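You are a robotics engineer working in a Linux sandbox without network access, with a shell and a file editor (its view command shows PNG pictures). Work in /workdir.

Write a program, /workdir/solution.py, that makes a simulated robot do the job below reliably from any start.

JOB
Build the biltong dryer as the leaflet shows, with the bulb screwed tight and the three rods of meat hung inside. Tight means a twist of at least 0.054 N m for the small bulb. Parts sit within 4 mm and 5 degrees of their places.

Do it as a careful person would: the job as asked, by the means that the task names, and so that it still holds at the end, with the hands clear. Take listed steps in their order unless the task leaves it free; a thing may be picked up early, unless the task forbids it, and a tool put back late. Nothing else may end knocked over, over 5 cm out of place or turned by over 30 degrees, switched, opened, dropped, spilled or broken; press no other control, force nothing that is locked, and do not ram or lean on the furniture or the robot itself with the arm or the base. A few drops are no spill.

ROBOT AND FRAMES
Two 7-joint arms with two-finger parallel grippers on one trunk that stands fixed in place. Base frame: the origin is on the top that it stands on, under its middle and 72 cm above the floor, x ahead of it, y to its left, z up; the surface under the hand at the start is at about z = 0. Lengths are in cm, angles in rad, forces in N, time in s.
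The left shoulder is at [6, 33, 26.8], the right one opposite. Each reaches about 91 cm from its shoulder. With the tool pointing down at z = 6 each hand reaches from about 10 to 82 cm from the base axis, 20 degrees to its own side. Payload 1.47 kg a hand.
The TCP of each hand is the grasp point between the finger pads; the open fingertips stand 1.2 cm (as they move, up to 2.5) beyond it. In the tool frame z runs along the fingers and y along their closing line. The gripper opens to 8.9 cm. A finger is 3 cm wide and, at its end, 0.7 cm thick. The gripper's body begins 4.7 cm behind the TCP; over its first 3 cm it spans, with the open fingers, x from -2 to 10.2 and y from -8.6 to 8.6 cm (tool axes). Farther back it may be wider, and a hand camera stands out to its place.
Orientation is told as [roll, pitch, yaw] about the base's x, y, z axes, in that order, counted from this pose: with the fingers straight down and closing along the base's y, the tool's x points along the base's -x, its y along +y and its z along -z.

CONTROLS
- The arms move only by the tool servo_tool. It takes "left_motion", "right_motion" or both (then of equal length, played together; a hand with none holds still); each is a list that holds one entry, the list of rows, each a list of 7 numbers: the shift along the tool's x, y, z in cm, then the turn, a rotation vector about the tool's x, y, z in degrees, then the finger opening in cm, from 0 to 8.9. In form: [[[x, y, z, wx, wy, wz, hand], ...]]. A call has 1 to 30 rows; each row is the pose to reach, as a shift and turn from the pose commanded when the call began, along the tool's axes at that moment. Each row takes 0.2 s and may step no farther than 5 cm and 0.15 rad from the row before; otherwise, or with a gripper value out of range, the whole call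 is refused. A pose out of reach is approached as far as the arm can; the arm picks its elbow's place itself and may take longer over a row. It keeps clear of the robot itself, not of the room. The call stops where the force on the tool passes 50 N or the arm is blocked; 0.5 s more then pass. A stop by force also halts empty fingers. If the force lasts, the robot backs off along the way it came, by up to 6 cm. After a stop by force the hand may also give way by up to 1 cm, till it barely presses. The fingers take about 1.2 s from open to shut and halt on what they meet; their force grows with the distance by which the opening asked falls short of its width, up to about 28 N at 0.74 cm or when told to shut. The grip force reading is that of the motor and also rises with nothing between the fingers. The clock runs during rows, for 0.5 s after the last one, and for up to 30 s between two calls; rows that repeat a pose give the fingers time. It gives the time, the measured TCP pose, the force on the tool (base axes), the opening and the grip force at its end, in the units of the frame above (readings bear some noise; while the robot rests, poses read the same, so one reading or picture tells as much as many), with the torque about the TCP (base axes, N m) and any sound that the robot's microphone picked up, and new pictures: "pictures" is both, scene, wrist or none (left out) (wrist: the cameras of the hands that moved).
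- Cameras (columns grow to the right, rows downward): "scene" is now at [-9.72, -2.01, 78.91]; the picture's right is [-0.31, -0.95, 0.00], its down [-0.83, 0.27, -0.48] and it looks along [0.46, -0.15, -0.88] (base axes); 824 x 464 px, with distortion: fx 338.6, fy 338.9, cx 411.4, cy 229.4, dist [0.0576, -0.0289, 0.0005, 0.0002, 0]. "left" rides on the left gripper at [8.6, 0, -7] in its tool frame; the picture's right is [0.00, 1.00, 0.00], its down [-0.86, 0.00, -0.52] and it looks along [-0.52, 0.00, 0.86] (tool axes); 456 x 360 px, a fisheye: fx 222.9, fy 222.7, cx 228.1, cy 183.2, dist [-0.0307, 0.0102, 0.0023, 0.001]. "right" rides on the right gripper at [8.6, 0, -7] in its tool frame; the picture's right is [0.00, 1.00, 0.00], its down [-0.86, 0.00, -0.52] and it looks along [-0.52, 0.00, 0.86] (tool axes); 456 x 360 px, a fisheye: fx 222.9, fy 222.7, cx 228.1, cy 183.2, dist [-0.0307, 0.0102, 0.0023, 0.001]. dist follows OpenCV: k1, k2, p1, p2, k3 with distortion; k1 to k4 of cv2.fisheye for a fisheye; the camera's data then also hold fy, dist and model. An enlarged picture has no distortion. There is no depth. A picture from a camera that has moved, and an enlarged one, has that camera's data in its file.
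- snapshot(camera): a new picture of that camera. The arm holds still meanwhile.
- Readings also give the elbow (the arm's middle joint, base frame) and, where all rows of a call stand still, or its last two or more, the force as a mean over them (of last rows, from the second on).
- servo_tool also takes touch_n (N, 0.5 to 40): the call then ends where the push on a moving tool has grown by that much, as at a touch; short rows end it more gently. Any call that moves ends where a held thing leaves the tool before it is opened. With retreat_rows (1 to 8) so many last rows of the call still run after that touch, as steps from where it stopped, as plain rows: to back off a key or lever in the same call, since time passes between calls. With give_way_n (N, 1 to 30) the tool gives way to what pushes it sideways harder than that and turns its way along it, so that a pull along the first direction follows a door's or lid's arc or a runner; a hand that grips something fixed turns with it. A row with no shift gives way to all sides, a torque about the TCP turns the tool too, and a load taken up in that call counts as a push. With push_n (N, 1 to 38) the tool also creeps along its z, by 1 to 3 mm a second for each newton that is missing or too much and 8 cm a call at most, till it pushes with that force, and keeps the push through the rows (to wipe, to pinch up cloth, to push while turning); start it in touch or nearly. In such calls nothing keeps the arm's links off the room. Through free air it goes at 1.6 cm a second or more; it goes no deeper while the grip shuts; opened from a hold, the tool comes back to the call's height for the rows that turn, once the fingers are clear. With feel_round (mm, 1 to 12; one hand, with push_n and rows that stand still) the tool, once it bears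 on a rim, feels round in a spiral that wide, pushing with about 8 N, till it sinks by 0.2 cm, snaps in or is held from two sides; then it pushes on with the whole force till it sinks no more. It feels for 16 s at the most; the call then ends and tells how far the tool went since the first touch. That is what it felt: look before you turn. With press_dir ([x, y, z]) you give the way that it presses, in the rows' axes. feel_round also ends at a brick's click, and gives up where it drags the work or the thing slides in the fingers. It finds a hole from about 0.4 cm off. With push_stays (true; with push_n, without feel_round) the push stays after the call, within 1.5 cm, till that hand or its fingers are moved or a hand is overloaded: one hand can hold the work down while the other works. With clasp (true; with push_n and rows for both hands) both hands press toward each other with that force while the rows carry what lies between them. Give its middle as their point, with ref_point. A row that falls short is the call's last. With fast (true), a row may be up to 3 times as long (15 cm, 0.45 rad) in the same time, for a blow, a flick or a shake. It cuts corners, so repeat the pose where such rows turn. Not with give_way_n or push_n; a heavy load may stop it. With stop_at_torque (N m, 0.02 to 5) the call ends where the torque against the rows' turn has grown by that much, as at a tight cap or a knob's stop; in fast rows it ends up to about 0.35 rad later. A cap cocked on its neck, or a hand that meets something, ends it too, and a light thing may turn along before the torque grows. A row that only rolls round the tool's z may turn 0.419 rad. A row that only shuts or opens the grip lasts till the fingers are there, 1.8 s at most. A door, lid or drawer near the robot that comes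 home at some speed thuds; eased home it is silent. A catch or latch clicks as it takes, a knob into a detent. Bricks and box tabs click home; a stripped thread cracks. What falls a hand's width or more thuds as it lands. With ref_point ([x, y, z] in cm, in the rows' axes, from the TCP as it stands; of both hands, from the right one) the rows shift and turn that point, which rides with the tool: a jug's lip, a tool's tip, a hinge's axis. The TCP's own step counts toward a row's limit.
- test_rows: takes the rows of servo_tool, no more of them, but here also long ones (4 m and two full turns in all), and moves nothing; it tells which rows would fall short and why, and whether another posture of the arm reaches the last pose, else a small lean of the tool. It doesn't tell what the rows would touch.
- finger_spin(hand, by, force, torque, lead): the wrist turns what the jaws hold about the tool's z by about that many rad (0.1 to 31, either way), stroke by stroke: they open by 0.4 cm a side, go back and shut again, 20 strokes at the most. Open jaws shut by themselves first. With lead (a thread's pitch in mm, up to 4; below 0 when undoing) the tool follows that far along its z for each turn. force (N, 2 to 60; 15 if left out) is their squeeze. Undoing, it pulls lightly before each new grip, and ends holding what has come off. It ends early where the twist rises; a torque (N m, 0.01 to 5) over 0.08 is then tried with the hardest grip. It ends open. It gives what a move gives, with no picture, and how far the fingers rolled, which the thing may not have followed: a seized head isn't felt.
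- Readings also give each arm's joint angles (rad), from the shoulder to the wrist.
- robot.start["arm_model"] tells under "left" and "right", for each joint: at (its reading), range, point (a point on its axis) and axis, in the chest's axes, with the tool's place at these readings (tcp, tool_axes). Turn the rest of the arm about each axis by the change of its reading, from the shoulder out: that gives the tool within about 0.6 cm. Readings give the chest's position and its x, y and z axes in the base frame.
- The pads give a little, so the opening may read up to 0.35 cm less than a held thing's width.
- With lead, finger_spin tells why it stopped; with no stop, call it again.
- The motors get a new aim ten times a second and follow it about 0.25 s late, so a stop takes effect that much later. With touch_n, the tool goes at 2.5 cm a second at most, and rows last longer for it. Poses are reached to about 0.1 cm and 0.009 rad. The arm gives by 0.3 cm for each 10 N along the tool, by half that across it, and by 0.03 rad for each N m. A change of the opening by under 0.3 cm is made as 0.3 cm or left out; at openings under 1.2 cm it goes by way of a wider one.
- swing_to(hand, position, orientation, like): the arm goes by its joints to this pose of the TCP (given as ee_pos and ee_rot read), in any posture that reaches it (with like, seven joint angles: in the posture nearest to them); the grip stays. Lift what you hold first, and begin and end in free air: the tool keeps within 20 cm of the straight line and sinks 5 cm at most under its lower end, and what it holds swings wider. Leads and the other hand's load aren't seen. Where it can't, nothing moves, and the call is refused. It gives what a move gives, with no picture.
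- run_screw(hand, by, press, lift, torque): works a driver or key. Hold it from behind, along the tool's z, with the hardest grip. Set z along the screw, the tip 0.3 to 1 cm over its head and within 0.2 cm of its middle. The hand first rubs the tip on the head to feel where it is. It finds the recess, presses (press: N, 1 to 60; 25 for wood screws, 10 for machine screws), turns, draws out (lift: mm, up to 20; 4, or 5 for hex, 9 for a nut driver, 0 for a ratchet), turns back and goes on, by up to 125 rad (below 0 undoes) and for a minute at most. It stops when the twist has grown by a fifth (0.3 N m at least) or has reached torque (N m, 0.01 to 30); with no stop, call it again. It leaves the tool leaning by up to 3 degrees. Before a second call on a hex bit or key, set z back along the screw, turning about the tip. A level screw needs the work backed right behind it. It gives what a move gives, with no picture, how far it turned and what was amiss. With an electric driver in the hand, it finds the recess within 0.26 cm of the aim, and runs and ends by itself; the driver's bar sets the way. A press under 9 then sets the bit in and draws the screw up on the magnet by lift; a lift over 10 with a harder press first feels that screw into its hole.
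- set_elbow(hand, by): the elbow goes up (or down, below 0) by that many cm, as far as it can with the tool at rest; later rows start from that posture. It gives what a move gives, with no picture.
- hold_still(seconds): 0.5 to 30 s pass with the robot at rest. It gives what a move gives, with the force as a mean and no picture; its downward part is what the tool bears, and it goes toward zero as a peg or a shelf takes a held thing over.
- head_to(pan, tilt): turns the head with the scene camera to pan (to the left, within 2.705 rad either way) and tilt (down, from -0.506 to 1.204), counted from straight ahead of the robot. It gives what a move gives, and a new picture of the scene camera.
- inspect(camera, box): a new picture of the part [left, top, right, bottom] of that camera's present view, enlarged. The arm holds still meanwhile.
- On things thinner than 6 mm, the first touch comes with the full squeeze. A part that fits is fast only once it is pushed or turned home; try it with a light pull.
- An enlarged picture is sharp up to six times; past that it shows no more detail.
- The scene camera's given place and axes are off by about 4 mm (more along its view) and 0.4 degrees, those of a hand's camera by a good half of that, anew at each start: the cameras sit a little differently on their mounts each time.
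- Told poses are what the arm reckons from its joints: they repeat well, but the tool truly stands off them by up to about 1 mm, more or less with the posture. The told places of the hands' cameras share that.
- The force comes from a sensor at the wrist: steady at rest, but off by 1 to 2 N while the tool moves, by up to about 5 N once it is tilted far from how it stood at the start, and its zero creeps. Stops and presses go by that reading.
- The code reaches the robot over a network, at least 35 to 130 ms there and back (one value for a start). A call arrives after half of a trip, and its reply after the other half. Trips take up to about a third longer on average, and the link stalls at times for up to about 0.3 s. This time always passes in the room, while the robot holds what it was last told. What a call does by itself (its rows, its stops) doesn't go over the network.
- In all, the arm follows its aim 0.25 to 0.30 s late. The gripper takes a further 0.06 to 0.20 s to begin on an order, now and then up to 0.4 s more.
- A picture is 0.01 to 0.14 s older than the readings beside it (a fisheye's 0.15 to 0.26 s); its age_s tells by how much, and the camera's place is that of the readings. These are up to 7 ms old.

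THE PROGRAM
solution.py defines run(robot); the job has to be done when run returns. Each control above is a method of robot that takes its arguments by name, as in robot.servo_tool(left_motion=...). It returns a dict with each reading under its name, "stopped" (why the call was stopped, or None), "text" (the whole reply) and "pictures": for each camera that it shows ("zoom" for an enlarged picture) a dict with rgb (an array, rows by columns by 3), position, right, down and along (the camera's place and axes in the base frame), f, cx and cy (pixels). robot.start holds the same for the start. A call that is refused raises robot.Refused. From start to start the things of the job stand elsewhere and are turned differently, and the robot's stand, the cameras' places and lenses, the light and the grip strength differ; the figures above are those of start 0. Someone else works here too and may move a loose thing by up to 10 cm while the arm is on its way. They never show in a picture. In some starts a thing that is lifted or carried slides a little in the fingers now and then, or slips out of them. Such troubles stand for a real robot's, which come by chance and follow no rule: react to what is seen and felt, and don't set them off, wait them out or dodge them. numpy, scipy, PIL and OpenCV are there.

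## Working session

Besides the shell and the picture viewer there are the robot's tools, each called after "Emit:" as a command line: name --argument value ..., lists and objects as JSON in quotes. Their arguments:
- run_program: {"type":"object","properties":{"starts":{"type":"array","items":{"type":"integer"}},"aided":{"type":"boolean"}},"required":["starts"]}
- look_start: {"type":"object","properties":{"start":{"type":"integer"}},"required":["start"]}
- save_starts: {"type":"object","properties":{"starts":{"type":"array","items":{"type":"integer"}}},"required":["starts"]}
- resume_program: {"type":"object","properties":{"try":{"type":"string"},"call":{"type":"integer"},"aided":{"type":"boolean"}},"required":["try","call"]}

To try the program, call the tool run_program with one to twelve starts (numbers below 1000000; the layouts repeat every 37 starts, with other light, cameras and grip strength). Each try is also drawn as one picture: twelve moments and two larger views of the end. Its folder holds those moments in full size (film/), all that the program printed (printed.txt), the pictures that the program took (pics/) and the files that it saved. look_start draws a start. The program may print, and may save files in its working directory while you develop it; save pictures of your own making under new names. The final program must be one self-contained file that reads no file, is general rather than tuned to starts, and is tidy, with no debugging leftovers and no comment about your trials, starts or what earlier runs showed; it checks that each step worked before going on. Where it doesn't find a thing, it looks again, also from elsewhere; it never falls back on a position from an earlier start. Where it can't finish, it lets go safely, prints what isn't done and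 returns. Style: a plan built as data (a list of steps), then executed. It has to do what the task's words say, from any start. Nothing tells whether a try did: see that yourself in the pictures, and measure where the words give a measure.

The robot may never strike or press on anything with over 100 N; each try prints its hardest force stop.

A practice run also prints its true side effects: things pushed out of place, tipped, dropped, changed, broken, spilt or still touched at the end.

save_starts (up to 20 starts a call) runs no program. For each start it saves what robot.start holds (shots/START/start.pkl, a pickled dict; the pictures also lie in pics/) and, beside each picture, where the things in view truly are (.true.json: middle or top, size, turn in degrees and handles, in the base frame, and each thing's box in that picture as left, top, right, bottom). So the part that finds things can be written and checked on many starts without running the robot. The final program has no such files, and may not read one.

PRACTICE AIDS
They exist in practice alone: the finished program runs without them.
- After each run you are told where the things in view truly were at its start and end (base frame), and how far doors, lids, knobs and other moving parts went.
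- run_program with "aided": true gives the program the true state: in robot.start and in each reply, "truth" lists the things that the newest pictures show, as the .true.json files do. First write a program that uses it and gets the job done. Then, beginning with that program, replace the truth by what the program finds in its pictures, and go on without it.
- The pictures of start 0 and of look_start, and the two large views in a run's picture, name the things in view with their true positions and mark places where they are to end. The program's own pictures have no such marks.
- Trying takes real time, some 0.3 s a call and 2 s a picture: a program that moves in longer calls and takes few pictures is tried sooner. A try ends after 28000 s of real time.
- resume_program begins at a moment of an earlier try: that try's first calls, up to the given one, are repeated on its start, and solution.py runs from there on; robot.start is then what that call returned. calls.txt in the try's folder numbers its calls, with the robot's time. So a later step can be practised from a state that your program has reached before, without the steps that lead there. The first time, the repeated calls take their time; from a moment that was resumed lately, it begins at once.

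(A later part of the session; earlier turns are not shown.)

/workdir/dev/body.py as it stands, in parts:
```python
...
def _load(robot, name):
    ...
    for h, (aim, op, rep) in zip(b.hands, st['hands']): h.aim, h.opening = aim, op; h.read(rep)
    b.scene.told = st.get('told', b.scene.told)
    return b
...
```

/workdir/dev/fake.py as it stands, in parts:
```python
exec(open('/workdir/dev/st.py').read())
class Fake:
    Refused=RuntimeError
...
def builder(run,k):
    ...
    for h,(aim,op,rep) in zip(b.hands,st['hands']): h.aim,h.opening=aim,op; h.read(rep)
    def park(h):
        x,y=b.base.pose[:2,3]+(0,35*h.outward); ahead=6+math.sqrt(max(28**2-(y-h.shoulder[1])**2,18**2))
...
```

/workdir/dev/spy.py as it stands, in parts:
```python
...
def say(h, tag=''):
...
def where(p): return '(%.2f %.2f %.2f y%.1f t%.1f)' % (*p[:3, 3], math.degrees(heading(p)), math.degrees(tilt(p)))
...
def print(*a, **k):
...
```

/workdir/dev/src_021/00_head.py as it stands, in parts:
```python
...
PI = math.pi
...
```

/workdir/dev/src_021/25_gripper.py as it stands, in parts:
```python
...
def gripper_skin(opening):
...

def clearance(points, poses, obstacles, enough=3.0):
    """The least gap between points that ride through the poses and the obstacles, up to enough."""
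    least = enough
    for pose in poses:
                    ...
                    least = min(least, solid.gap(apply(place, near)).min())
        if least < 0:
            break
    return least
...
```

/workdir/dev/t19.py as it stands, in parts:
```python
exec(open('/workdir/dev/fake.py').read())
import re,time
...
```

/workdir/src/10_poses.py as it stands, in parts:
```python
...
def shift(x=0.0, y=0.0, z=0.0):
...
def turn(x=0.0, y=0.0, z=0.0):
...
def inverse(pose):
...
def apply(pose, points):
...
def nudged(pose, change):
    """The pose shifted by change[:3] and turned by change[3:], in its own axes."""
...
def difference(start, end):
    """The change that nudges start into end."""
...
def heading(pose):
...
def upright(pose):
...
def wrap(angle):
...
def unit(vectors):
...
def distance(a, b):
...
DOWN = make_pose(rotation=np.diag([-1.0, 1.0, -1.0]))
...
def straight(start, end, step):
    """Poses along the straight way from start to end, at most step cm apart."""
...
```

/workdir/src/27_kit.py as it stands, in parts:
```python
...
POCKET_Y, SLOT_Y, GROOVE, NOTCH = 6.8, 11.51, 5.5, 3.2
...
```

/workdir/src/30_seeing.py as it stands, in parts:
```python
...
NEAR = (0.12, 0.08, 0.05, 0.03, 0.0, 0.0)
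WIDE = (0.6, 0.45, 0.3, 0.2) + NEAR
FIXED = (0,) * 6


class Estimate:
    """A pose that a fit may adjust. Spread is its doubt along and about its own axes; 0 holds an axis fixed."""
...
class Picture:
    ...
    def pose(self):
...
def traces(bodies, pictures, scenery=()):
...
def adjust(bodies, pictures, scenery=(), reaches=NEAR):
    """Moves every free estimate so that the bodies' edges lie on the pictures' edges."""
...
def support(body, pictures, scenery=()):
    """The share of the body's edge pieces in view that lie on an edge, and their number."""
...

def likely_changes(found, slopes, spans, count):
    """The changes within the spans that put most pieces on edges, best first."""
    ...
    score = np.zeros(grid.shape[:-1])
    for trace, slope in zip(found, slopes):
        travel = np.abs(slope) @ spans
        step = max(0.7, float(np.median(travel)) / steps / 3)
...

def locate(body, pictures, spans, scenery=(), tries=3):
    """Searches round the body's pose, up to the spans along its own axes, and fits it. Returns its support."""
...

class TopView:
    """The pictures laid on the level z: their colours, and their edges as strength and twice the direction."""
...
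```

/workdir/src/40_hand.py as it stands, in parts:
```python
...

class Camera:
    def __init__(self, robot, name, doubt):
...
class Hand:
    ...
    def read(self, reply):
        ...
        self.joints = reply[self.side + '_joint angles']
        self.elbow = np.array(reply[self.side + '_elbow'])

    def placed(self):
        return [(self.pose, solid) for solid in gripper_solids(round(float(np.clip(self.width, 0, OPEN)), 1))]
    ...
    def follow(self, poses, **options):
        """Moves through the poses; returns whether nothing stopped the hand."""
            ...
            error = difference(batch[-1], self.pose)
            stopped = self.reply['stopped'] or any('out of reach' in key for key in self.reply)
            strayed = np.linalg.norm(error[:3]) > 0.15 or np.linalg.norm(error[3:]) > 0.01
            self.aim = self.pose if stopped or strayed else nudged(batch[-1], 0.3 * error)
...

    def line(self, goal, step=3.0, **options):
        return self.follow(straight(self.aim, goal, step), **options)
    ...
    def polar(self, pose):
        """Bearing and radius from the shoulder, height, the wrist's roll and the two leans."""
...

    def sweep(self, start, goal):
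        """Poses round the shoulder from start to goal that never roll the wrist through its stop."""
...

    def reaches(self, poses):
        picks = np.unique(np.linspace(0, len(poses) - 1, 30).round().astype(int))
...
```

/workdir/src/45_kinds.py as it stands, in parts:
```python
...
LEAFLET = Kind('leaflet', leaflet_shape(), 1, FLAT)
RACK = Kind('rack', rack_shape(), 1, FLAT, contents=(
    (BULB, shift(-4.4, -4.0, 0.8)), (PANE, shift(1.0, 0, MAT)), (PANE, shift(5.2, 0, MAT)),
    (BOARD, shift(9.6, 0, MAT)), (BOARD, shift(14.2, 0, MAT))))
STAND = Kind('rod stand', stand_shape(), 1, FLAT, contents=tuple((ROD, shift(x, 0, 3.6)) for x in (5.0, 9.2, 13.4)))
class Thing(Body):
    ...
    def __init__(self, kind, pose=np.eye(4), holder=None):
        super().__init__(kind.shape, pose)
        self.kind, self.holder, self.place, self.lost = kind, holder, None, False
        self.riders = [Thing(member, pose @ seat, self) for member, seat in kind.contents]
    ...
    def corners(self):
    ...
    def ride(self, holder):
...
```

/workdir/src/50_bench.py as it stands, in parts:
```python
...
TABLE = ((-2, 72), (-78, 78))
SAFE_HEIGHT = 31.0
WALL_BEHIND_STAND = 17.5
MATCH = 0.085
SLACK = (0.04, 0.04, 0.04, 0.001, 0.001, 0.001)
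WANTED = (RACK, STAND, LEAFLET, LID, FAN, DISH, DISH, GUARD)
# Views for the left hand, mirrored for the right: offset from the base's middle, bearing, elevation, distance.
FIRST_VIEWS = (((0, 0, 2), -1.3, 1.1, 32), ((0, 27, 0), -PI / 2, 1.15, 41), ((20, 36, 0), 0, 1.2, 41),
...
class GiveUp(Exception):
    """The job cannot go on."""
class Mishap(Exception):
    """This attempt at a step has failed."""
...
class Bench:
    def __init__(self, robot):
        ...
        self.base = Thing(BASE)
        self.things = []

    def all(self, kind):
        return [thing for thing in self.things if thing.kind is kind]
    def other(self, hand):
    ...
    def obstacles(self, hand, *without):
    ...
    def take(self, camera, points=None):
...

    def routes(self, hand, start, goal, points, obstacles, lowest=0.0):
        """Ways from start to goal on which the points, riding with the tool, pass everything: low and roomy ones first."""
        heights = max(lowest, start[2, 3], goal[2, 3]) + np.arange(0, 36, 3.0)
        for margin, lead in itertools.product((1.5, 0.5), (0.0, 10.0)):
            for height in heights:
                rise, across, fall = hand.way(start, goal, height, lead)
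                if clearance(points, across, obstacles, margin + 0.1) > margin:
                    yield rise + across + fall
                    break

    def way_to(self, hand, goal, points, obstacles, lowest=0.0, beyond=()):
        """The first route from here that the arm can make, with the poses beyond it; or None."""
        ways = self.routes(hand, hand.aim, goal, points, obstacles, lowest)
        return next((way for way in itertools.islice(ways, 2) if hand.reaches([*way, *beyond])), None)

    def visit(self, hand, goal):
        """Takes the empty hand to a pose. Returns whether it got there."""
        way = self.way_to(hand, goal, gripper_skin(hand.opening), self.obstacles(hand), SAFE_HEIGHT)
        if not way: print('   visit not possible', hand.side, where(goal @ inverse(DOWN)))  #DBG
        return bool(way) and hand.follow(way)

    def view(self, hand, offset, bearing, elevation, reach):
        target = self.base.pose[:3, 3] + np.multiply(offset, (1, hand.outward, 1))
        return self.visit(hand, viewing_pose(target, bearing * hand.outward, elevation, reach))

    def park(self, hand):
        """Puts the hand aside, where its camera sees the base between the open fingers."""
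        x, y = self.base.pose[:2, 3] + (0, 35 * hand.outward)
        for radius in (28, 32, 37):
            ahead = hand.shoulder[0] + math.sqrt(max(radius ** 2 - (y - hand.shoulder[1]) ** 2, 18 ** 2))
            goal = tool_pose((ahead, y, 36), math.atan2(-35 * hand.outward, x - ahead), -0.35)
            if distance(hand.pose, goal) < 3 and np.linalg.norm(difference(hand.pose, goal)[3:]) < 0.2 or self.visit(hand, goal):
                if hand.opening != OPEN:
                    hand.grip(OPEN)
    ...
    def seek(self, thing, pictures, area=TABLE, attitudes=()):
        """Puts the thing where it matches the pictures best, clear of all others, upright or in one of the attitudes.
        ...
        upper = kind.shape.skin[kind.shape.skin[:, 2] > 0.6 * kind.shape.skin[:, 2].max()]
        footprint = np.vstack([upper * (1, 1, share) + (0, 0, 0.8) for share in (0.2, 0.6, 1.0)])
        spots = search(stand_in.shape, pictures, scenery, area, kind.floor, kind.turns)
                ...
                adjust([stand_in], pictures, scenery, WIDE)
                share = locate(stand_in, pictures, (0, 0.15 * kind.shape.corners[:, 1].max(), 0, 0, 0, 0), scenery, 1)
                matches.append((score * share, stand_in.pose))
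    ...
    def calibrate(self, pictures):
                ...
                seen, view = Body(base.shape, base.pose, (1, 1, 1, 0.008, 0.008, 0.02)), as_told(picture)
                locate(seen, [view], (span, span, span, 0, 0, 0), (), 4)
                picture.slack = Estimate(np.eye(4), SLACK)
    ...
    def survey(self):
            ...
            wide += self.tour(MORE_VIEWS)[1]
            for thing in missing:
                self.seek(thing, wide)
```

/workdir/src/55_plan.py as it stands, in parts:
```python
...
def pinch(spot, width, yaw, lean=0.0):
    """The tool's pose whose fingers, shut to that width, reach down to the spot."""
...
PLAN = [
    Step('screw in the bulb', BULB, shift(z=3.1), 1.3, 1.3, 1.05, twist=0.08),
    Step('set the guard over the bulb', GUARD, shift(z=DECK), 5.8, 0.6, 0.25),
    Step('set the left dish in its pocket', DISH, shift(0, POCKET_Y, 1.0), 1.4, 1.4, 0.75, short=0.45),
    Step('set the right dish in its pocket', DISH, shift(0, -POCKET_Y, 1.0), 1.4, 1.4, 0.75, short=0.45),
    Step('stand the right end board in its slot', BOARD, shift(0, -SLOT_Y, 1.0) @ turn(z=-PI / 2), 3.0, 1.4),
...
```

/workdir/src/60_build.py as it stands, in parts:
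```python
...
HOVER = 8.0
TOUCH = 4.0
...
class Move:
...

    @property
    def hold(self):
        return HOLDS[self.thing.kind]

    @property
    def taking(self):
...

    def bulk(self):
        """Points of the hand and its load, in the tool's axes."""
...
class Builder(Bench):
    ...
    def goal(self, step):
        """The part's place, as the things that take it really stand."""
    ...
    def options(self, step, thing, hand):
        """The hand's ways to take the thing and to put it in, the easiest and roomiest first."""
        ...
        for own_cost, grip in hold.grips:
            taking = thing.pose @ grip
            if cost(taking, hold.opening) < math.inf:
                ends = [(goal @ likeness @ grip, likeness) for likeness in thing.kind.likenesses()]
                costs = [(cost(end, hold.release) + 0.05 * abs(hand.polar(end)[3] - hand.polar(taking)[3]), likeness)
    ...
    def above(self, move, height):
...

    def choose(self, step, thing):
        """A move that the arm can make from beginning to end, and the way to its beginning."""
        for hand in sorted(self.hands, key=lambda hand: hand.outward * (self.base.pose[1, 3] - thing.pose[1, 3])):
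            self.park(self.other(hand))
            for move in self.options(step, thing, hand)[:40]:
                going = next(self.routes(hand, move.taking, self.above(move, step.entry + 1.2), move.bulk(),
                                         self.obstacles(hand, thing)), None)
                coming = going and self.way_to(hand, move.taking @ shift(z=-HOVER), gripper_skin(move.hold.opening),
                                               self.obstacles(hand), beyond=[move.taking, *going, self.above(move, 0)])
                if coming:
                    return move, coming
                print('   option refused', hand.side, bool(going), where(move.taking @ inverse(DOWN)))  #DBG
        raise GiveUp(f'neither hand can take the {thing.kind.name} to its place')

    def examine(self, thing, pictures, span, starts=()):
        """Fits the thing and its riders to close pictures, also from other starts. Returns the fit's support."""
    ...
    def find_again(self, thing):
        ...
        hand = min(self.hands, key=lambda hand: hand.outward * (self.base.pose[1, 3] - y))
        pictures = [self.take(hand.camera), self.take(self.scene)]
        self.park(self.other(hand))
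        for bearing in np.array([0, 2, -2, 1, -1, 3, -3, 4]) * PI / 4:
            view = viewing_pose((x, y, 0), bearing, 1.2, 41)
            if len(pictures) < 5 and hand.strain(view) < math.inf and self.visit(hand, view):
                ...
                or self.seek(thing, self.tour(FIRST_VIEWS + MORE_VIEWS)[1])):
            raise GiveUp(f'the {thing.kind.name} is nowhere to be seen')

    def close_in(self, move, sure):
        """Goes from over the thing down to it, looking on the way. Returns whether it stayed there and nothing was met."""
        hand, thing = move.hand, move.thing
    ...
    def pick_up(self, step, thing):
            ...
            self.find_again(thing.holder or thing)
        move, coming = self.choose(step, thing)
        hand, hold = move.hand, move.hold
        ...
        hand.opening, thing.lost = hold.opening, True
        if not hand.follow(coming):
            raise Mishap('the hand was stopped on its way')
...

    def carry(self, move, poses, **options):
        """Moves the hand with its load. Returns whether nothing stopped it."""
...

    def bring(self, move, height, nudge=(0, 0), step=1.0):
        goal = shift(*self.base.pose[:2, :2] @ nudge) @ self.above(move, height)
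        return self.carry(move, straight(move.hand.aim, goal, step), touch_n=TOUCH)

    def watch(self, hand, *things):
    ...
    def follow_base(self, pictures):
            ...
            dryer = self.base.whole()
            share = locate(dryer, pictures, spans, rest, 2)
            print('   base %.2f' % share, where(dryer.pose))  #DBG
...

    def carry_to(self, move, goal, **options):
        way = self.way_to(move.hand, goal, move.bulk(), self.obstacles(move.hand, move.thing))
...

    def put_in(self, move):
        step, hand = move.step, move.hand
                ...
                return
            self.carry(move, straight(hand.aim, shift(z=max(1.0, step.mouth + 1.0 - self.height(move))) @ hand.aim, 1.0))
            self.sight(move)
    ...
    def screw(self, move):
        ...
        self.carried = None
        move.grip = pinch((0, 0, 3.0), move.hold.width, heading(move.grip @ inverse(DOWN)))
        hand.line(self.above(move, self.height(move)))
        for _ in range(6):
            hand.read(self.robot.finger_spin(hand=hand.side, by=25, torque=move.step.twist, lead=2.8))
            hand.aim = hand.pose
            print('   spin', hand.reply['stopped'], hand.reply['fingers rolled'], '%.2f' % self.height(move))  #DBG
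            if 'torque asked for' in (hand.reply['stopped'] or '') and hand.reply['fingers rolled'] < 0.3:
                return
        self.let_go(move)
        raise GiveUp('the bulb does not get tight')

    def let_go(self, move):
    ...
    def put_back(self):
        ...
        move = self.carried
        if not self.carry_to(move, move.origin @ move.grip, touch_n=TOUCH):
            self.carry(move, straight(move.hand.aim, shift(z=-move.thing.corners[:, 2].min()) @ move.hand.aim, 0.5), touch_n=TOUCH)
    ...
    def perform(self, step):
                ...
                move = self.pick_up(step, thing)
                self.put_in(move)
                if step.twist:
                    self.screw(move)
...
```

```bash
cd /workdir && python3 - <<'E'
def sub(f,a,b):
    s=open('src/'+f).read(); assert s.count(a)==1,(f,a,s.count(a)); open('src/'+f,'w').write(s.replace(a,b))
def span(f,a,b,new):
    s=open('src/'+f).read(); i=s.index(a); j=s.index(b,i); open('src/'+f,'w').write(s[:i]+new+s[j:])
# fitting
span('30_seeing.py','def locate(','class TopView','''def locate(body, pictures, spans, scenery=(), tries=3, hops=16):
    """Searches round the body's pose, up to the spans along its own axes, and fits it. From the best fit it hops
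    about at random, so as not to stay on the wrong one of two edges that run close together. Returns the support."""
    spans, start, dice = np.array(spans, float), body.pose, np.random.default_rng(0)

    def fit(pose, reaches):
        body.pose = pose
        adjust([body], pictures, scenery, reaches)
        share, pieces = support(body, pictures, scenery)
        share *= pieces / (pieces + 12)
        moved = np.abs(difference(start, body.pose))[spans > 0] / spans[spans > 0]
        return share - 0.04 * min(1.0, np.linalg.norm(moved)), share, body.pose

    found = traces([body], pictures, scenery)
    changes = likely_changes(found, spans, tries) if found else []
    best = max((fit(nudged(start, change), NEAR) for change in (np.zeros(6), *changes)), key=lambda result: result[0])
    for _ in range(hops):
        if best[1] < PERFECT:
            result = fit(nudged(best[2], dice.normal(size=6) * np.minimum(body.spread, HOP)), WIDE[2:])
            best = result if result[0] > best[0] + 0.015 else best
    _, share, body.pose = best
    return share


''')
sub('30_seeing.py','def likely_changes(found, slopes, spans, count):','def likely_changes(found, spans, count):')
sub('30_seeing.py','''    for trace, slope in zip(found, slopes):
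        travel = np.abs(slope) @ spans''','''    for trace in found:
        slope = trace.by_body
        travel = np.abs(slope) @ spans''')
sub('30_seeing.py',"FIXED = (0,) * 6\n","FIXED = (0,) * 6\nHOP = (0.3, 0.3, 0.4, 0.08, 0.08, 0.04)\nPERFECT = 0.85\n")
sub('50_bench.py',"(span, span, span, 0, 0, 0), (), 4)","(span, span, span, 0, 0, 0), tries=4)")
sub('50_bench.py',"0, 0, 0, 0), scenery, 1)","0, 0, 0, 0), scenery, 1, 0)")
sub('50_bench.py',"for share in (0.2, 0.6, 1.0)])","for share in (0.4, 1.0)])")
sub('60_build.py',"share = locate(dryer, pictures, spans, rest, 2)","share = locate(dryer, pictures, spans, rest, 2, 4)")
# routes
span('40_hand.py','    def sweep(','    def reaches(','''    def sweep(self, start, goal, bulge=0.0):
        """Poses round the shoulder from start to goal, bulging outwards by so much, that never roll the wrist
        through its stop."""
        first, last = self.polar(start), self.polar(goal)
        if np.linalg.norm(start[:2, 3] - self.aim[:2, 3]) < 12 and np.allclose(start[:3, :3], self.aim[:3, :3], atol=0.05):
            roll = PI + self.outward * self.joints[6]
            first[3] = roll + wrap(first[3] - roll)
        span = last - first
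        length = math.hypot(span[0] * (max(first[1], last[1]) + max(bulge, 0)), abs(span[1]) + PI * abs(bulge), span[2])
        count = max(1, math.ceil(max(length / 4.0, math.hypot(span[0] + span[3], span[4], span[5]) / 0.13)))
        poses = []
        for share in np.arange(1, count + 1) / count:
            bearing, radius, z, roll, lean_x, lean_y = first + share * span
            radius = max(radius + bulge * math.sin(PI * share), min(radius, INNERMOST))
            place = self.shoulder + radius * np.array([math.cos(bearing), math.sin(bearing)])
            poses.append(shift(*place, z) @ turn(lean_x, lean_y) @ turn(z=bearing + roll) @ DOWN)
        return poses

    def way(self, start, goal, height, lead, bulge):
        """Straight up to the height, lead cm towards the goal, on round the shoulder, and straight down."""
        above_start, above_goal = (shift(z=max(0.0, height - pose[2, 3])) @ pose for pose in (start, goal))
        ahead = shift(*lead * unit(above_goal[:2, 3] - above_start[:2, 3])) @ above_start
        across = [above_start] + straight(above_start, ahead, 4.0) + self.sweep(ahead, above_goal, bulge)
        return straight(start, above_start, 4.0), across, [above_goal] + straight(above_goal, goal, 4.0)

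''')
sub('40_hand.py','''            stopped = self.reply['stopped'] or any('out of reach' in key for key in self.reply)
''','''            stopped = self.reply['stopped'] or self.fell_short
''')
sub('40_hand.py','''        self.elbow = np.array(reply[self.side + '_elbow'])
''','''        self.elbow = np.array(reply[self.side + '_elbow'])
        self.fell_short = any('out of reach' in key for key in reply)
''')
sub('40_hand.py','''    def line(self, goal''','''    def retrace(self, poses):
        """Goes back to the first of the poses from wherever among them the hand is."""
        nearest = np.argmin([np.linalg.norm(difference(self.aim, pose) * (1, 1, 1, 10, 10, 10)) for pose in poses])
        return self.line(poses[max(nearest - 1, 0)]) and self.follow(poses[:nearest][::-1])

    def line(self, goal''')
sub('40_hand.py','''class Camera:''','''INNERMOST = 22.0


class Camera:''')
span('50_bench.py','    def routes(','    def view(','''    def routes(self, hand, start, goal, points, obstacles, lowest=0.0):
        """Ways from start to goal on which the points, riding with the tool, pass everything: low and roomy ones first."""
        bottom = min(start[2, 3], goal[2, 3])
        for floor, margin in itertools.product(sorted({max(lowest, bottom), bottom}, reverse=True), (1.5, 0.5)):
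            detours = list(DETOURS if distance(start, goal) > 15 else DETOURS[:1])
            for height in floor + np.arange(0, 40, 2.0):
                for detour in list(detours):
                    rise, across, fall = hand.way(start, goal, height, *detour)
                    if clearance(points, [across[-1], *across], obstacles, margin + 0.1, margin) > margin:
                        detours.remove(detour)
                        yield [start] + rise + across + fall

    def ways(self, hand, goal, points, obstacles, lowest=0.0, beyond=()):
        """The routes from here that the arm can make, with the poses beyond them."""
        return (way for way in self.routes(hand, hand.aim, goal, points, obstacles, lowest) if hand.reaches([*way, *beyond]))

    def travel(self, hand, ways):
        """Follows the first of the ways; where a joint comes to its end, goes back and follows the next."""
        for way in ways:
            if hand.follow(way):
                return True
            say(hand, '   travel stop')  #DBG
            if not (hand.fell_short and hand.retrace(way)):
                break
        return False

    def visit(self, hand, goal):
        """Takes the empty hand to a pose. Returns whether it got there."""
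        lowest = SAFE_HEIGHT if self.surveyed else max(SAFE_HEIGHT, goal[2, 3])
        return hand.reaches([goal], True) and self.travel(
            hand, self.ways(hand, goal, gripper_skin(hand.opening), self.obstacles(hand), lowest))

''')
sub('25_gripper.py','''def clearance(points, poses, obstacles, enough=3.0):
    """The least gap between points that ride through the poses and the obstacles, up to enough."""''','''def clearance(points, poses, obstacles, enough=3.0, too_little=0.0):
    """The least gap between points that ride through the poses and the obstacles, up to enough."""''')
sub('25_gripper.py',"if least < 0:","if least < too_little:")
sub('50_bench.py',"MATCH = 0.085\n","MATCH = 0.085\n# Ways round: how far to go straight at first, and how far to swing out.\nDETOURS = ((0, 0), (0, -7), (0, -14), (10, 0), (0, 8))\n")
E
grep -n "way_to\|\.reaches\|routes(" src/*.py
```

```text
src/50_bench.py:69:    def routes(self, hand, start, goal, points, obstacles, lowest=0.0):
src/50_bench.py:83:        return (way for way in self.routes(hand, hand.aim, goal, points, obstacles, lowest) if hand.reaches([*way, *beyond]))
src/50_bench.py:98:        return hand.reaches([goal], True) and self.travel(
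src/60_build.py:95:                going = next(self.routes(hand, move.taking, self.above(move, step.entry + 1.2), move.bulk(),
src/60_build.py:97:                coming = going and self.way_to(hand, move.taking @ shift(z=-HOVER), gripper_skin(move.hold.opening),
src/60_build.py:238:        way = self.way_to(move.hand, goal, move.bulk(), self.obstacles(move.hand, move.thing))
```

```bash
cd /workdir && cat > dev/ed.py <<'E'
def sub(f,a,b):
    s=open('/workdir/src/'+f).read(); assert s.count(a)==1,(f,a,s.count(a)); open('/workdir/src/'+f,'w').write(s.replace(a,b))
def span(f,a,b,new):
    s=open('/workdir/src/'+f).read(); assert s.count(a)==1,(f,a,s.count(a)); i=s.index(a); j=s.index(b,i) if b else len(s); open('/workdir/src/'+f,'w').write(s[:i]+new+s[j:])
E
python3 - <<'E'
exec(open('/workdir/dev/ed.py').read())
span('50_bench.py','    def routes(','    def view(','''    def routes(self, hand, start, goal, points, obstacles):
        """Ways from start to goal on which the points, riding with the tool, pass everything: low and roomy ones first."""
        for margin in (1.5, 0.5):
            detours = list(DETOURS if distance(start, goal) > 15 else DETOURS[:1])
            for height in max(self.safe_height, min(start[2, 3], goal[2, 3])) + np.arange(0, 40, 2.0):
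                for detour in list(detours):
                    rise, across, fall = hand.way(start, goal, height, *detour)
                    if clearance(points, [across[-1], *across], obstacles, margin + 0.1, margin) > margin:
                        detours.remove(detour)
                        yield [start] + rise + across + fall

    def ways(self, hand, goal, points, obstacles):
        """The routes from here that the arm can make."""
        return filter(hand.reaches, self.routes(hand, hand.aim, goal, points, obstacles))

    def travel(self, hand, goal, points, obstacles):
        """Follows the first way to the goal; where a joint comes to its end after all, goes back and follows the next."""
        for way in self.ways(hand, goal, points, obstacles):
            if hand.follow(way):
                return True
            say(hand, '   travel stop')  #DBG
            if not (hand.fell_short and hand.retrace(way)):
                break
        print('   travel not possible', hand.side, where(goal @ inverse(DOWN)))  #DBG
        return False

    def visit(self, hand, goal):
        """Takes the empty hand to a pose. Returns whether it got there."""
        return self.travel(hand, goal, gripper_skin(hand.opening), self.obstacles(hand))

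''')
sub('50_bench.py',"SAFE_HEIGHT = 31.0\n","OVER_ALL, OVER_PARTS = 31.0, 22.0\n")
sub('50_bench.py',"        self.things = []\n","        self.things = []\n        self.safe_height = OVER_ALL\n")
sub('50_bench.py',"""            for thing in missing:
                self.seek(thing, wide)
""","""            for thing in missing:
                self.seek(thing, wide)
        self.safe_height = 0.0 if all(map(self.all, (RACK, STAND, LEAFLET))) else OVER_ALL
""")
span('60_build.py','    def choose(','    def examine(','''    def choose(self, step, thing):
        """A move that the arm can make from beginning to end."""
        for hand in sorted(self.hands, key=lambda hand: hand.outward * (self.base.pose[1, 3] - thing.pose[1, 3])):
            self.park(self.other(hand))
            for move in self.options(step, thing, hand)[:40]:
                coming = next(self.ways(hand, move.hover, gripper_skin(move.hold.opening), self.obstacles(hand)), None)
                goings = self.routes(hand, move.taking, self.above(move, step.entry + 1.2), move.bulk(), self.obstacles(hand, thing))
                if coming and any(hand.reaches([*coming, *going, self.above(move, 0)]) for going in goings):
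                    return move
                print('   option refused', hand.side, bool(coming), where(move.taking @ inverse(DOWN)))  #DBG
        raise GiveUp(f'neither hand can take the {thing.kind.name} to its place')

''')
sub('60_build.py','''    def bulk(self):''','''    @property
    def hover(self):
        return self.taking @ shift(z=-HOVER)

    def bulk(self):''')
sub('60_build.py',"move, coming = self.choose(step, thing)","move = self.choose(step, thing)")
sub('60_build.py',"if not hand.follow(coming):","if not self.visit(hand, move.hover):")
span('60_build.py','    def carry(','    def bring(','''    def track(self, move):
        """Notes where the load has got to, and that it is still in the fingers."""
        hand, thing = move.hand, move.thing
        thing.pose = hand.pose @ inverse(move.grip)
        if hand.width < max(0.4 * move.hold.width, move.hold.width - 0.5):
            print('SLIP', thing.kind.name, where(thing.pose), hand.reply['time_s'])  #DBG
            thing.lost, self.carried = np.linalg.norm(thing.pose[:2, 3] - move.origin[:2, 3]) > 4, None
            thing.pose = upright(shift(z=-thing.pose[2, 3]) @ thing.pose) if thing.lost else move.origin
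            thing.ride(None)
            raise Mishap(f'the {thing.kind.name} slipped from the fingers')

    def carry(self, move, goal, step, **options):
        """Moves the hand with its load straight to the goal, or as far as it gets."""
        if not move.hand.line(goal, step, **options): say(move.hand, '   stop')  #DBG
        self.track(move)

    def carry_to(self, move, goal):
        """Takes the load round whatever is in the way. Returns whether it got there."""
        arrived = self.travel(move.hand, goal, move.bulk(), self.obstacles(move.hand, move.thing))
        self.track(move)
        return arrived

''')
sub('60_build.py',"""        if not move.hand.line(goal, step, **options): say(move.hand, '   stop')  #DBG
""","""        move.hand.line(goal, step, **options)
        if move.hand.reply['stopped']: say(move.hand, '   stop')  #DBG
""")
sub('60_build.py',"""        goal = shift(*self.base.pose[:2, :2] @ nudge) @ self.above(move, height)
        return self.carry(move, straight(move.hand.aim, goal, step), touch_n=TOUCH)
""","""        self.carry(move, shift(*self.base.pose[:2, :2] @ nudge) @ self.above(move, height), step, touch_n=TOUCH)
""")
span('60_build.py','    def carry_to(self, move, goal, **options):','    def put_in(','')
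sub('60_build.py',"self.carry(move, straight(hand.aim, shift(z=max(1.0, step.mouth + 1.0 - self.height(move))) @ hand.aim, 1.0))","self.carry(move, shift(z=max(1.0, step.mouth + 1.0 - self.height(move))) @ hand.aim, 1.0)")
span('60_build.py',"        if not self.carry_to(move, move.origin @ move.grip, touch_n=TOUCH):","        self.let_go(move)\n\n    def check","""        back = self.carry_to(move, shift(z=3) @ move.origin @ move.grip)
        self.carry(move, shift(z=-3 if back else -move.thing.corners[:, 2].min()) @ move.hand.aim, 0.5, touch_n=TOUCH)
""")
sub('60_build.py',"""        move.grip = pinch((0, 0, 3.0), move.hold.width, heading(move.grip @ inverse(DOWN)))
        hand.line(self.above(move, self.height(move)))
""","""        spot = apply(self.goal(move.step), (0, 0, self.height(move) + 3.0))
        hand.line(pinch(spot, move.hold.width, heading(hand.aim @ inverse(DOWN))))
        hand.follow(hand.sweep(hand.aim, pinch(spot, move.hold.width, hand.polar(hand.aim)[0] + PI)))
""")
sub('60_build.py',"""hand.reply['fingers rolled'], '%.2f' % self.height(move))""","""hand.reply['fingers rolled'], where(hand.pose @ inverse(DOWN)))""")
sub('60_build.py',"""        pictures = [self.take(hand.camera), self.take(self.scene)]
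        self.park(self.other(hand))
""","""        pictures = [self.take(hand.camera), self.take(self.scene)]
        safe_height, self.safe_height = self.safe_height, max(self.safe_height, OVER_PARTS)
        self.park(self.other(hand))
""")
sub('60_build.py',"""            raise GiveUp(f'the {thing.kind.name} is nowhere to be seen')

    def close_in""","""            raise GiveUp(f'the {thing.kind.name} is nowhere to be seen')
        self.safe_height = safe_height

    def close_in""")
sub('55_plan.py',"shift(0, POCKET_Y, 1.0), 1.4, 1.4, 0.75,","shift(0, POCKET_Y, 1.0), 1.4, 1.4, 1.05,")
sub('55_plan.py',"shift(0, -POCKET_Y, 1.0), 1.4, 1.4, 0.75,","shift(0, -POCKET_Y, 1.0), 1.4, 1.4, 1.05,")
# a grip that failed is not the first choice again
sub('45_kinds.py',"self.kind, self.holder, self.place, self.lost = kind, holder, None, False","self.kind, self.holder, self.place, self.lost, self.failed_grips = kind, holder, None, False, []")
sub('60_build.py',"""            taking = thing.pose @ grip
            if cost""","""            taking = thing.pose @ grip
            own_cost += sum(np.linalg.norm(difference(grip, failed) * (1, 1, 1, 4, 4, 4)) < 2 for failed in thing.failed_grips)
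            if cost""")
sub('60_build.py',"""                self.put_in(move)
""","""                thing.failed_grips.append(move.grip)
                self.put_in(move)
""")
E
sed -i 's/failed_grips/tried_grips/g; s/for failed in thing/for tried in thing/; s/difference(grip, failed)/difference(grip, tried)/' src/*.py
python3 - <<'E'
s=open('/workdir/dev/body.py').read()
s=s.replace("b.scene.told = st.get","b.safe_height = 0.0; b.scene.told = st.get")
open('/workdir/dev/body.py','w').write(s)
s=open('/workdir/dev/fake.py').read()
s=s.replace("    def park(h):","    b.safe_height=0.0\n    def park(h):")
s=s.replace("class Fake:","def say(*a): pass\nclass Fake:")
open('/workdir/dev/fake.py','w').write(s)
E
cat > dev/t20.py <<'E'
exec(open('/workdir/dev/fake.py').read())
import time
for run in sys.argv[1:]:
  for k in range(13):
    try: b=builder(run,k)
    except FileNotFoundError: break
    step=PLAN[k]; th=next(t for t in b.all(step.kind) if t.place is None); t=time.time()
    m=b.choose(step,th); h=m.hand
    c=next(b.ways(h,m.hover,gripper_skin(m.hold.opening),b.obstacles(h)))
    g=next(b.routes(h,m.taking,b.above(m,step.entry+1.2),m.bulk(),b.obstacles(h,th)))
    print(run,k,th.kind.name,h.side,'%.1fs'%(time.time()-t),'coming',len(c),'top %.0f'%max(p[2,3] for p in c),'going',len(g),'bottom max %.1f'%max((p@inverse(m.grip))[2,3] for p in g), 'maxstep %.1f %.2f'%(max(distance(p,q) for p,q in zip(g,g[1:])),max(np.linalg.norm(difference(p,q)[3:]) for p,q in zip(g,g[1:]))))
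E
python3 dev/t20.py 022_start22 022_start16 022_start35
```

```text
022_start22 0 bulb left 0.4s coming 38 top 36 going 21 bottom max 6.7 maxstep 3.8 0.04
022_start22 1 guard left 0.6s coming 18 top 17 going 20 bottom max 9.7 maxstep 3.9 0.04
022_start22 2 dish left 0.5s coming 36 top 17 going 55 bottom max 10.4 maxstep 3.4 0.13
022_start22 3 dish left 0.6s coming 36 top 15 going 37 bottom max 12.7 maxstep 4.0 0.08
022_start22 4 end board left 0.4s coming 22 top 23 going 31 bottom max 16.6 maxstep 3.8 0.08
022_start22 5 end board left 0.4s coming 24 top 24 going 25 bottom max 16.6 maxstep 3.8 0.12
022_start22 6 pane left 0.3s coming 19 top 25 going 21 bottom max 18.6 maxstep 3.9 0.00
022_start22 7 pane left 0.2s coming 18 top 24 going 22 bottom max 18.5 maxstep 3.9 0.00
022_start22 8 rod right 0.3s coming 31 top 36 going 20 bottom max 17.5 maxstep 3.9 0.00
022_start22 9 rod right 0.3s coming 31 top 25 going 34 bottom max 19.8 maxstep 4.0 0.13
022_start22 10 rod right 0.3s coming 20 top 25 going 23 bottom max 17.6 maxstep 3.8 0.00
   option refused right True (23.36 -57.40 4.20 y83.8 t2.4)
   option refused right True (23.36 -57.40 4.20 y23.8 t2.4)
   option refused right True (23.36 -57.40 4.20 y53.8 t2.4)
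   option refused right True (23.36 -57.40 4.20 y68.8 t2.4)
   option refused right True (23.36 -57.40 4.20 y38.8 t2.4)
   option refused right True (23.36 -57.40 4.20 y-156.2 t2.4)
   option refused right True (23.36 -57.40 4.20 y-171.2 t2.4)
   option refused right True (23.36 -57.40 4.20 y8.8 t2.4)
   option refused right True (23.36 -57.40 4.20 y98.8 t2.4)
   option refused right True (23.36 -57.40 4.20 y173.8 t2.4)
   option refused right True (23.36 -57.40 4.20 y113.8 t2.4)
   option refused right True (23.36 -57.40 4.20 y158.8 t2.4)
   option refused right True (23.36 -57.40 4.20 y128.8 t2.4)
   option refused right True (23.36 -57.40 4.20 y143.8 t2.4)
   option refused right True (23.36 -57.40 4.20 y-141.2 t2.4)
   option refused right True (23.36 -57.40 4.20 y-126.2 t2.4)
   option refused right True (23.36 -57.40 4.20 y-111.2 t2.4)
   option refused right True (23.36 -57.40 4.20 y-6.2 t2.4)
   option refused right True (23.34 -57.41 4.52 y38.9 t17.2)
   option refused right True (23.34 -57.41 4.52 y-156.2 t12.5)
   option refused right True (23.34 -57.41 4.52 y23.8 t12.5)
   option refused right True (23.34 -57.41 4.52 y-156.2 t17.3)
   option refused right True (23.34 -57.41 4.52 y23.8 t17.3)
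   option refused right True (23.34 -57.41 4.52 y38.8 t12.6)
   option refused right True (23.34 -57.41 4.52 y53.7 t12.8)
   option refused right True (23.34 -57.41 4.52 y68.6 t13.2)
   option refused right True (23.34 -57.41 4.52 y-171.3 t17.2)
   option refused right True (23.34 -57.41 4.52 y8.7 t17.2)
   option refused right True (23.34 -57.41 4.52 y-171.1 t12.6)
   option refused right True (23.34 -57.41 4.52 y8.9 t12.6)
   option refused right True (23.34 -57.41 4.52 y174.0 t13.0)
   option refused right True (23.34 -57.41 4.52 y144.1 t14.0)
   option refused right True (23.34 -57.41 4.52 y159.1 t13.4)
   option refused right True (23.34 -57.41 4.52 y173.7 t16.9)
   option refused right True (23.36 -57.40 4.20 y-96.2 t2.4)
   option refused right True (23.34 -57.41 4.52 y-126.3 t12.8)
   option refused right True (23.34 -57.41 4.52 y-141.2 t12.6)
   option refused right True (23.34 -57.41 4.52 y-141.1 t17.2)
   option refused right True (23.34 -57.41 4.52 y-111.4 t13.2)
   option refused right True (23.36 -57.40 4.20 y-21.2 t2.4)Traceback (most recent call last):
  File "/workdir/dev/t20.py", line 8, in <module>
    m=b.choose(step,th); h=m.hand
  File "/workdir/src/60_build.py", line 105, in choose
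    raise GiveUp(f'neither hand can take the {thing.kind.name} to its place')
GiveUp: neither hand can take the lid to its place
```

```bash
cd /workdir && ls && wc -l src/*.py && cat src/50_bench.py
```

```text
__pycache__
dev
pics
runs
shots
solution.py
src
start0
tab.py
tab.txt
   21 src/00_head.py
   80 src/10_poses.py
  132 src/20_shapes.py
   54 src/25_gripper.py
  161 src/27_kit.py
  279 src/30_seeing.py
  158 src/40_hand.py
   88 src/45_kinds.py
  194 src/50_bench.py
   73 src/55_plan.py
  346 src/60_build.py
   13 src/90_run.py
 1599 total


# ---------------------------------------------------------------- the bench: what stands where

TABLE = ((-2, 72), (-78, 78))
OVER_ALL, OVER_PARTS = 31.0, 22.0
WALL_BEHIND_STAND = 17.5
MATCH = 0.085
# Ways round: how far to go straight at first, and how far to swing out.
DETOURS = ((0, 0), (0, -7), (0, -14), (10, 0), (0, 8))
SLACK = (0.04, 0.04, 0.04, 0.001, 0.001, 0.001)
WANTED = (RACK, STAND, LEAFLET, LID, FAN, DISH, DISH, GUARD)
# Views for the left hand, mirrored for the right: offset from the base's middle, bearing, elevation, distance.
FIRST_VIEWS = (((0, 0, 2), -1.3, 1.1, 32), ((0, 27, 0), -PI / 2, 1.15, 41), ((20, 36, 0), 0, 1.2, 41),
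               ((-2, 38, 0), PI / 2, 1.3, 41), ((0, 0, 2), 1.3, 1.0, 32))
MORE_VIEWS = (((-10, 25, 0), 0, 1.05, 43), ((30, 40, 0), -PI / 2, 1.3, 41), ((5, 55, 0), -0.8, 1.2, 41),
              ((-12, 55, 0), 0, 1.05, 43), ((10, 25, 0), 0.8, 1.3, 41))


class GiveUp(Exception):
    """The job cannot go on."""


class Mishap(Exception):
    """This attempt at a step has failed."""


def robot_mounts():
    shape = Shape()
    for y in (33, -33):
        shape.lathe((6.5, 0), (6.5, 1.2), frame=shift(6, y))
        shape.lathe((4.8, 1.2), (4.8, 32), frame=shift(6, y))
    shape.lathe((5.2, 0), (5.2, 4.6))
    shape.solids += [block(10, 3, 4.5, 9.2, x=-2.3), Solid(rectangle(2.2, 1.8, 9) + rectangle(2.2, 1.8, 72, x=-13))]
    return Body(shape, np.eye(4))


def as_told(picture):
    """The same picture, with nothing about its camera left to adjust."""
    return Picture(picture.data, Estimate(picture.mount.pose), None, picture.screens)


class Bench:
    def __init__(self, robot):
        self.robot = robot
        self.hands = [Hand(robot, 'left'), Hand(robot, 'right')]
        self.scene = Camera(robot, 'scene', (0.5, 0.5, 1.0, 0.008, 0.008, 0.008))
        self.mounts = robot_mounts()
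        self.room = [block(200, 200, -10, 0)]
        self.base = Thing(BASE)
        self.things = []
        self.safe_height = OVER_ALL

    def all(self, kind):
        return [thing for thing in self.things if thing.kind is kind]

    def other(self, hand):
        return self.hands[1 - self.hands.index(hand)]

    def scenery(self, *without):
        return [self.mounts] + [thing for thing in self.things if thing not in without]

    def obstacles(self, hand, *without):
        placed = [entry for body in self.scenery(*without) for entry in body.placed()]
        return as_obstacles(placed + self.other(hand).arm() + [(np.eye(4), solid) for solid in self.room])

    def take(self, camera, points=None):
        return camera.take(points, [entry for hand in self.hands for entry in hand.arm()])

    def routes(self, hand, start, goal, points, obstacles):
        """Ways from start to goal on which the points, riding with the tool, pass everything: low and roomy ones first."""
        for margin in (1.5, 0.5):
            detours = list(DETOURS if distance(start, goal) > 15 else DETOURS[:1])
            for height in max(self.safe_height, min(start[2, 3], goal[2, 3])) + np.arange(0, 40, 2.0):
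                for detour in list(detours):
                    rise, across, fall = hand.way(start, goal, height, *detour)
                    if clearance(points, [across[-1], *across], obstacles, margin + 0.1, margin) > margin:
                        detours.remove(detour)
                        yield [start] + rise + across + fall

    def ways(self, hand, goal, points, obstacles):
        """The routes from here that the arm can make."""
        return filter(hand.reaches, self.routes(hand, hand.aim, goal, points, obstacles))

    def travel(self, hand, goal, points, obstacles):
        """Follows the first way to the goal; where a joint comes to its end after all, goes back and follows the next."""
        for way in self.ways(hand, goal, points, obstacles):
            if hand.follow(way):
                return True
            say(hand, '   travel stop')  #DBG
            if not (hand.fell_short and hand.retrace(way)):
                break
        print('   travel not possible', hand.side, where(goal @ inverse(DOWN)))  #DBG
        return False

    def visit(self, hand, goal):
        """Takes the empty hand to a pose. Returns whether it got there."""
        return self.travel(hand, goal, gripper_skin(hand.opening), self.obstacles(hand))

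    def view(self, hand, offset, bearing, elevation, reach):
        target = self.base.pose[:3, 3] + np.multiply(offset, (1, hand.outward, 1))
        return self.visit(hand, viewing_pose(target, bearing * hand.outward, elevation, reach))

    def park(self, hand):
        """Puts the hand aside, where its camera sees the base between the open fingers."""
        x, y = self.base.pose[:2, 3] + (0, 35 * hand.outward)
        for radius in (28, 32, 37):
            ahead = hand.shoulder[0] + math.sqrt(max(radius ** 2 - (y - hand.shoulder[1]) ** 2, 18 ** 2))
            goal = tool_pose((ahead, y, 36), math.atan2(-35 * hand.outward, x - ahead), -0.35)
            if distance(hand.pose, goal) < 3 and np.linalg.norm(difference(hand.pose, goal)[3:]) < 0.2 or self.visit(hand, goal):
                if hand.opening != OPEN:
                    hand.grip(OPEN)
                return
        raise GiveUp(f'the {hand.side} hand cannot get out of the way')

    def seek(self, thing, pictures, area=TABLE, attitudes=()):
        """Puts the thing where it matches the pictures best, clear of all others, upright or in one of the attitudes.
        Returns whether it matches anywhere."""
        kind, stand_in, scenery = thing.kind, thing.whole(), self.scenery(*thing.group)
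        others = as_obstacles([entry for body in scenery for entry in body.placed()])
        upper = kind.shape.skin[kind.shape.skin[:, 2] > 0.6 * kind.shape.skin[:, 2].max()]
        footprint = np.vstack([upper * (1, 1, share) + (0, 0, 0.8) for share in (0.4, 1.0)])
        spots = search(stand_in.shape, pictures, scenery, area, kind.floor, kind.turns)
        for attitude in attitudes:
            lying = Shape()
            lying.include(stand_in.shape, attitude)
            spots += [(score, pose @ attitude) for score, pose in search(lying, pictures, scenery, area, kind.floor, 1)[:2]]
        matches = []
        for score, pose in sorted(spots, key=lambda spot: -spot[0]):
            if score > MATCH and len(matches) < 3 + len(attitudes) and clearance(footprint, [pose], others, 0.0) > -0.05:
                stand_in.pose = pose
                stand_in.doubt(kind.doubt)
                adjust([stand_in], pictures, scenery, WIDE)
                share = locate(stand_in, pictures, (0, 0.15 * kind.shape.corners[:, 1].max(), 0, 0, 0, 0), scenery, 1, 0)
                matches.append((score * share, stand_in.pose))
                print('   cand', kind.name, '%.2f %.2f' % (score, share), where(stand_in.pose))  #DBG
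        rating, pose = max(matches, key=lambda match: match[0], default=(0, None))
        if rating > MATCH:
            thing.move_to(min((pose @ likeness for likeness in kind.likenesses()),
                              key=lambda alike: abs(wrap(heading(alike) - heading(thing.pose)))))
            self.things += [member for member in thing.group if member not in self.things]
        return rating > MATCH

    def find_base(self):
        for pan, tilt_down in ((None, None), (0.0, 1.1), (-0.5, 1.0), (0.5, 1.0)):
            if pan is not None:
                self.scene.point(pan, tilt_down)
            if self.seek(self.base, [as_told(self.take(self.scene))], ((10, 60), (-45, 45))):
                return
        raise GiveUp('the base is nowhere to be seen')

    def calibrate(self, pictures):
        """Finds how the cameras sit on their mounts, from their views of the base."""
        base = self.base
        base.doubt(FLAT)
        for span in (2.4, 2.4, 0.8):
            for picture in pictures:
                seen, view = Body(base.shape, base.pose, (1, 1, 1, 0.008, 0.008, 0.02)), as_told(picture)
                locate(seen, [view], (span, span, span, 0, 0, 0), tries=4)
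                picture.slack = Estimate(np.eye(4), SLACK)
                picture.slack.pose = inverse(view.pose) @ base.pose @ inverse(seen.pose) @ view.pose
            adjust([base], pictures)
            print('calib', where(base.pose), [('%.2f' % support(base, [p])[0], np.abs(difference(np.eye(4), p.slack.pose)[:3]).max().round(2).item()) for p in pictures])  #DBG
        for estimate in (base, self.scene.mount, *(hand.camera.mount for hand in self.hands)):
            estimate.doubt(FIXED)

    def tour(self, views):
        """Lets each hand look round its side. Returns the close pictures of the base and the wide ones."""
        close, wide = [], []
        self.park(self.hands[1])
        for hand in self.hands:
            for offset, bearing, elevation, reach in views:
                if self.view(hand, offset, bearing, elevation, reach):
                    if reach < 35:
                        close.append(self.take(hand.camera, self.base.corners))
                    else:
                        wide.append(self.take(hand.camera))
            self.park(hand)
            close.append(self.take(hand.camera, self.base.corners))
        return close + [self.take(self.scene, self.base.corners)], wide + [self.take(self.scene)]

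    def survey(self):
        self.find_base()
        close, wide = self.tour(FIRST_VIEWS)
        self.calibrate(close)
        missing = [thing for thing in map(Thing, WANTED) if not self.seek(thing, wide)]
        for stand in self.all(STAND):
            wall = min(stand.pose[1, 3] - WALL_BEHIND_STAND, *(thing.corners[:, 1].min() - 0.3 for thing in self.things))
            self.room.append(block(200, 10, 0, 100, y=wall - 10))
        if missing:
            wide += self.tour(MORE_VIEWS)[1]
            for thing in missing:
                self.seek(thing, wide)
        self.safe_height = 0.0 if all(map(self.all, (RACK, STAND, LEAFLET))) else OVER_ALL
```

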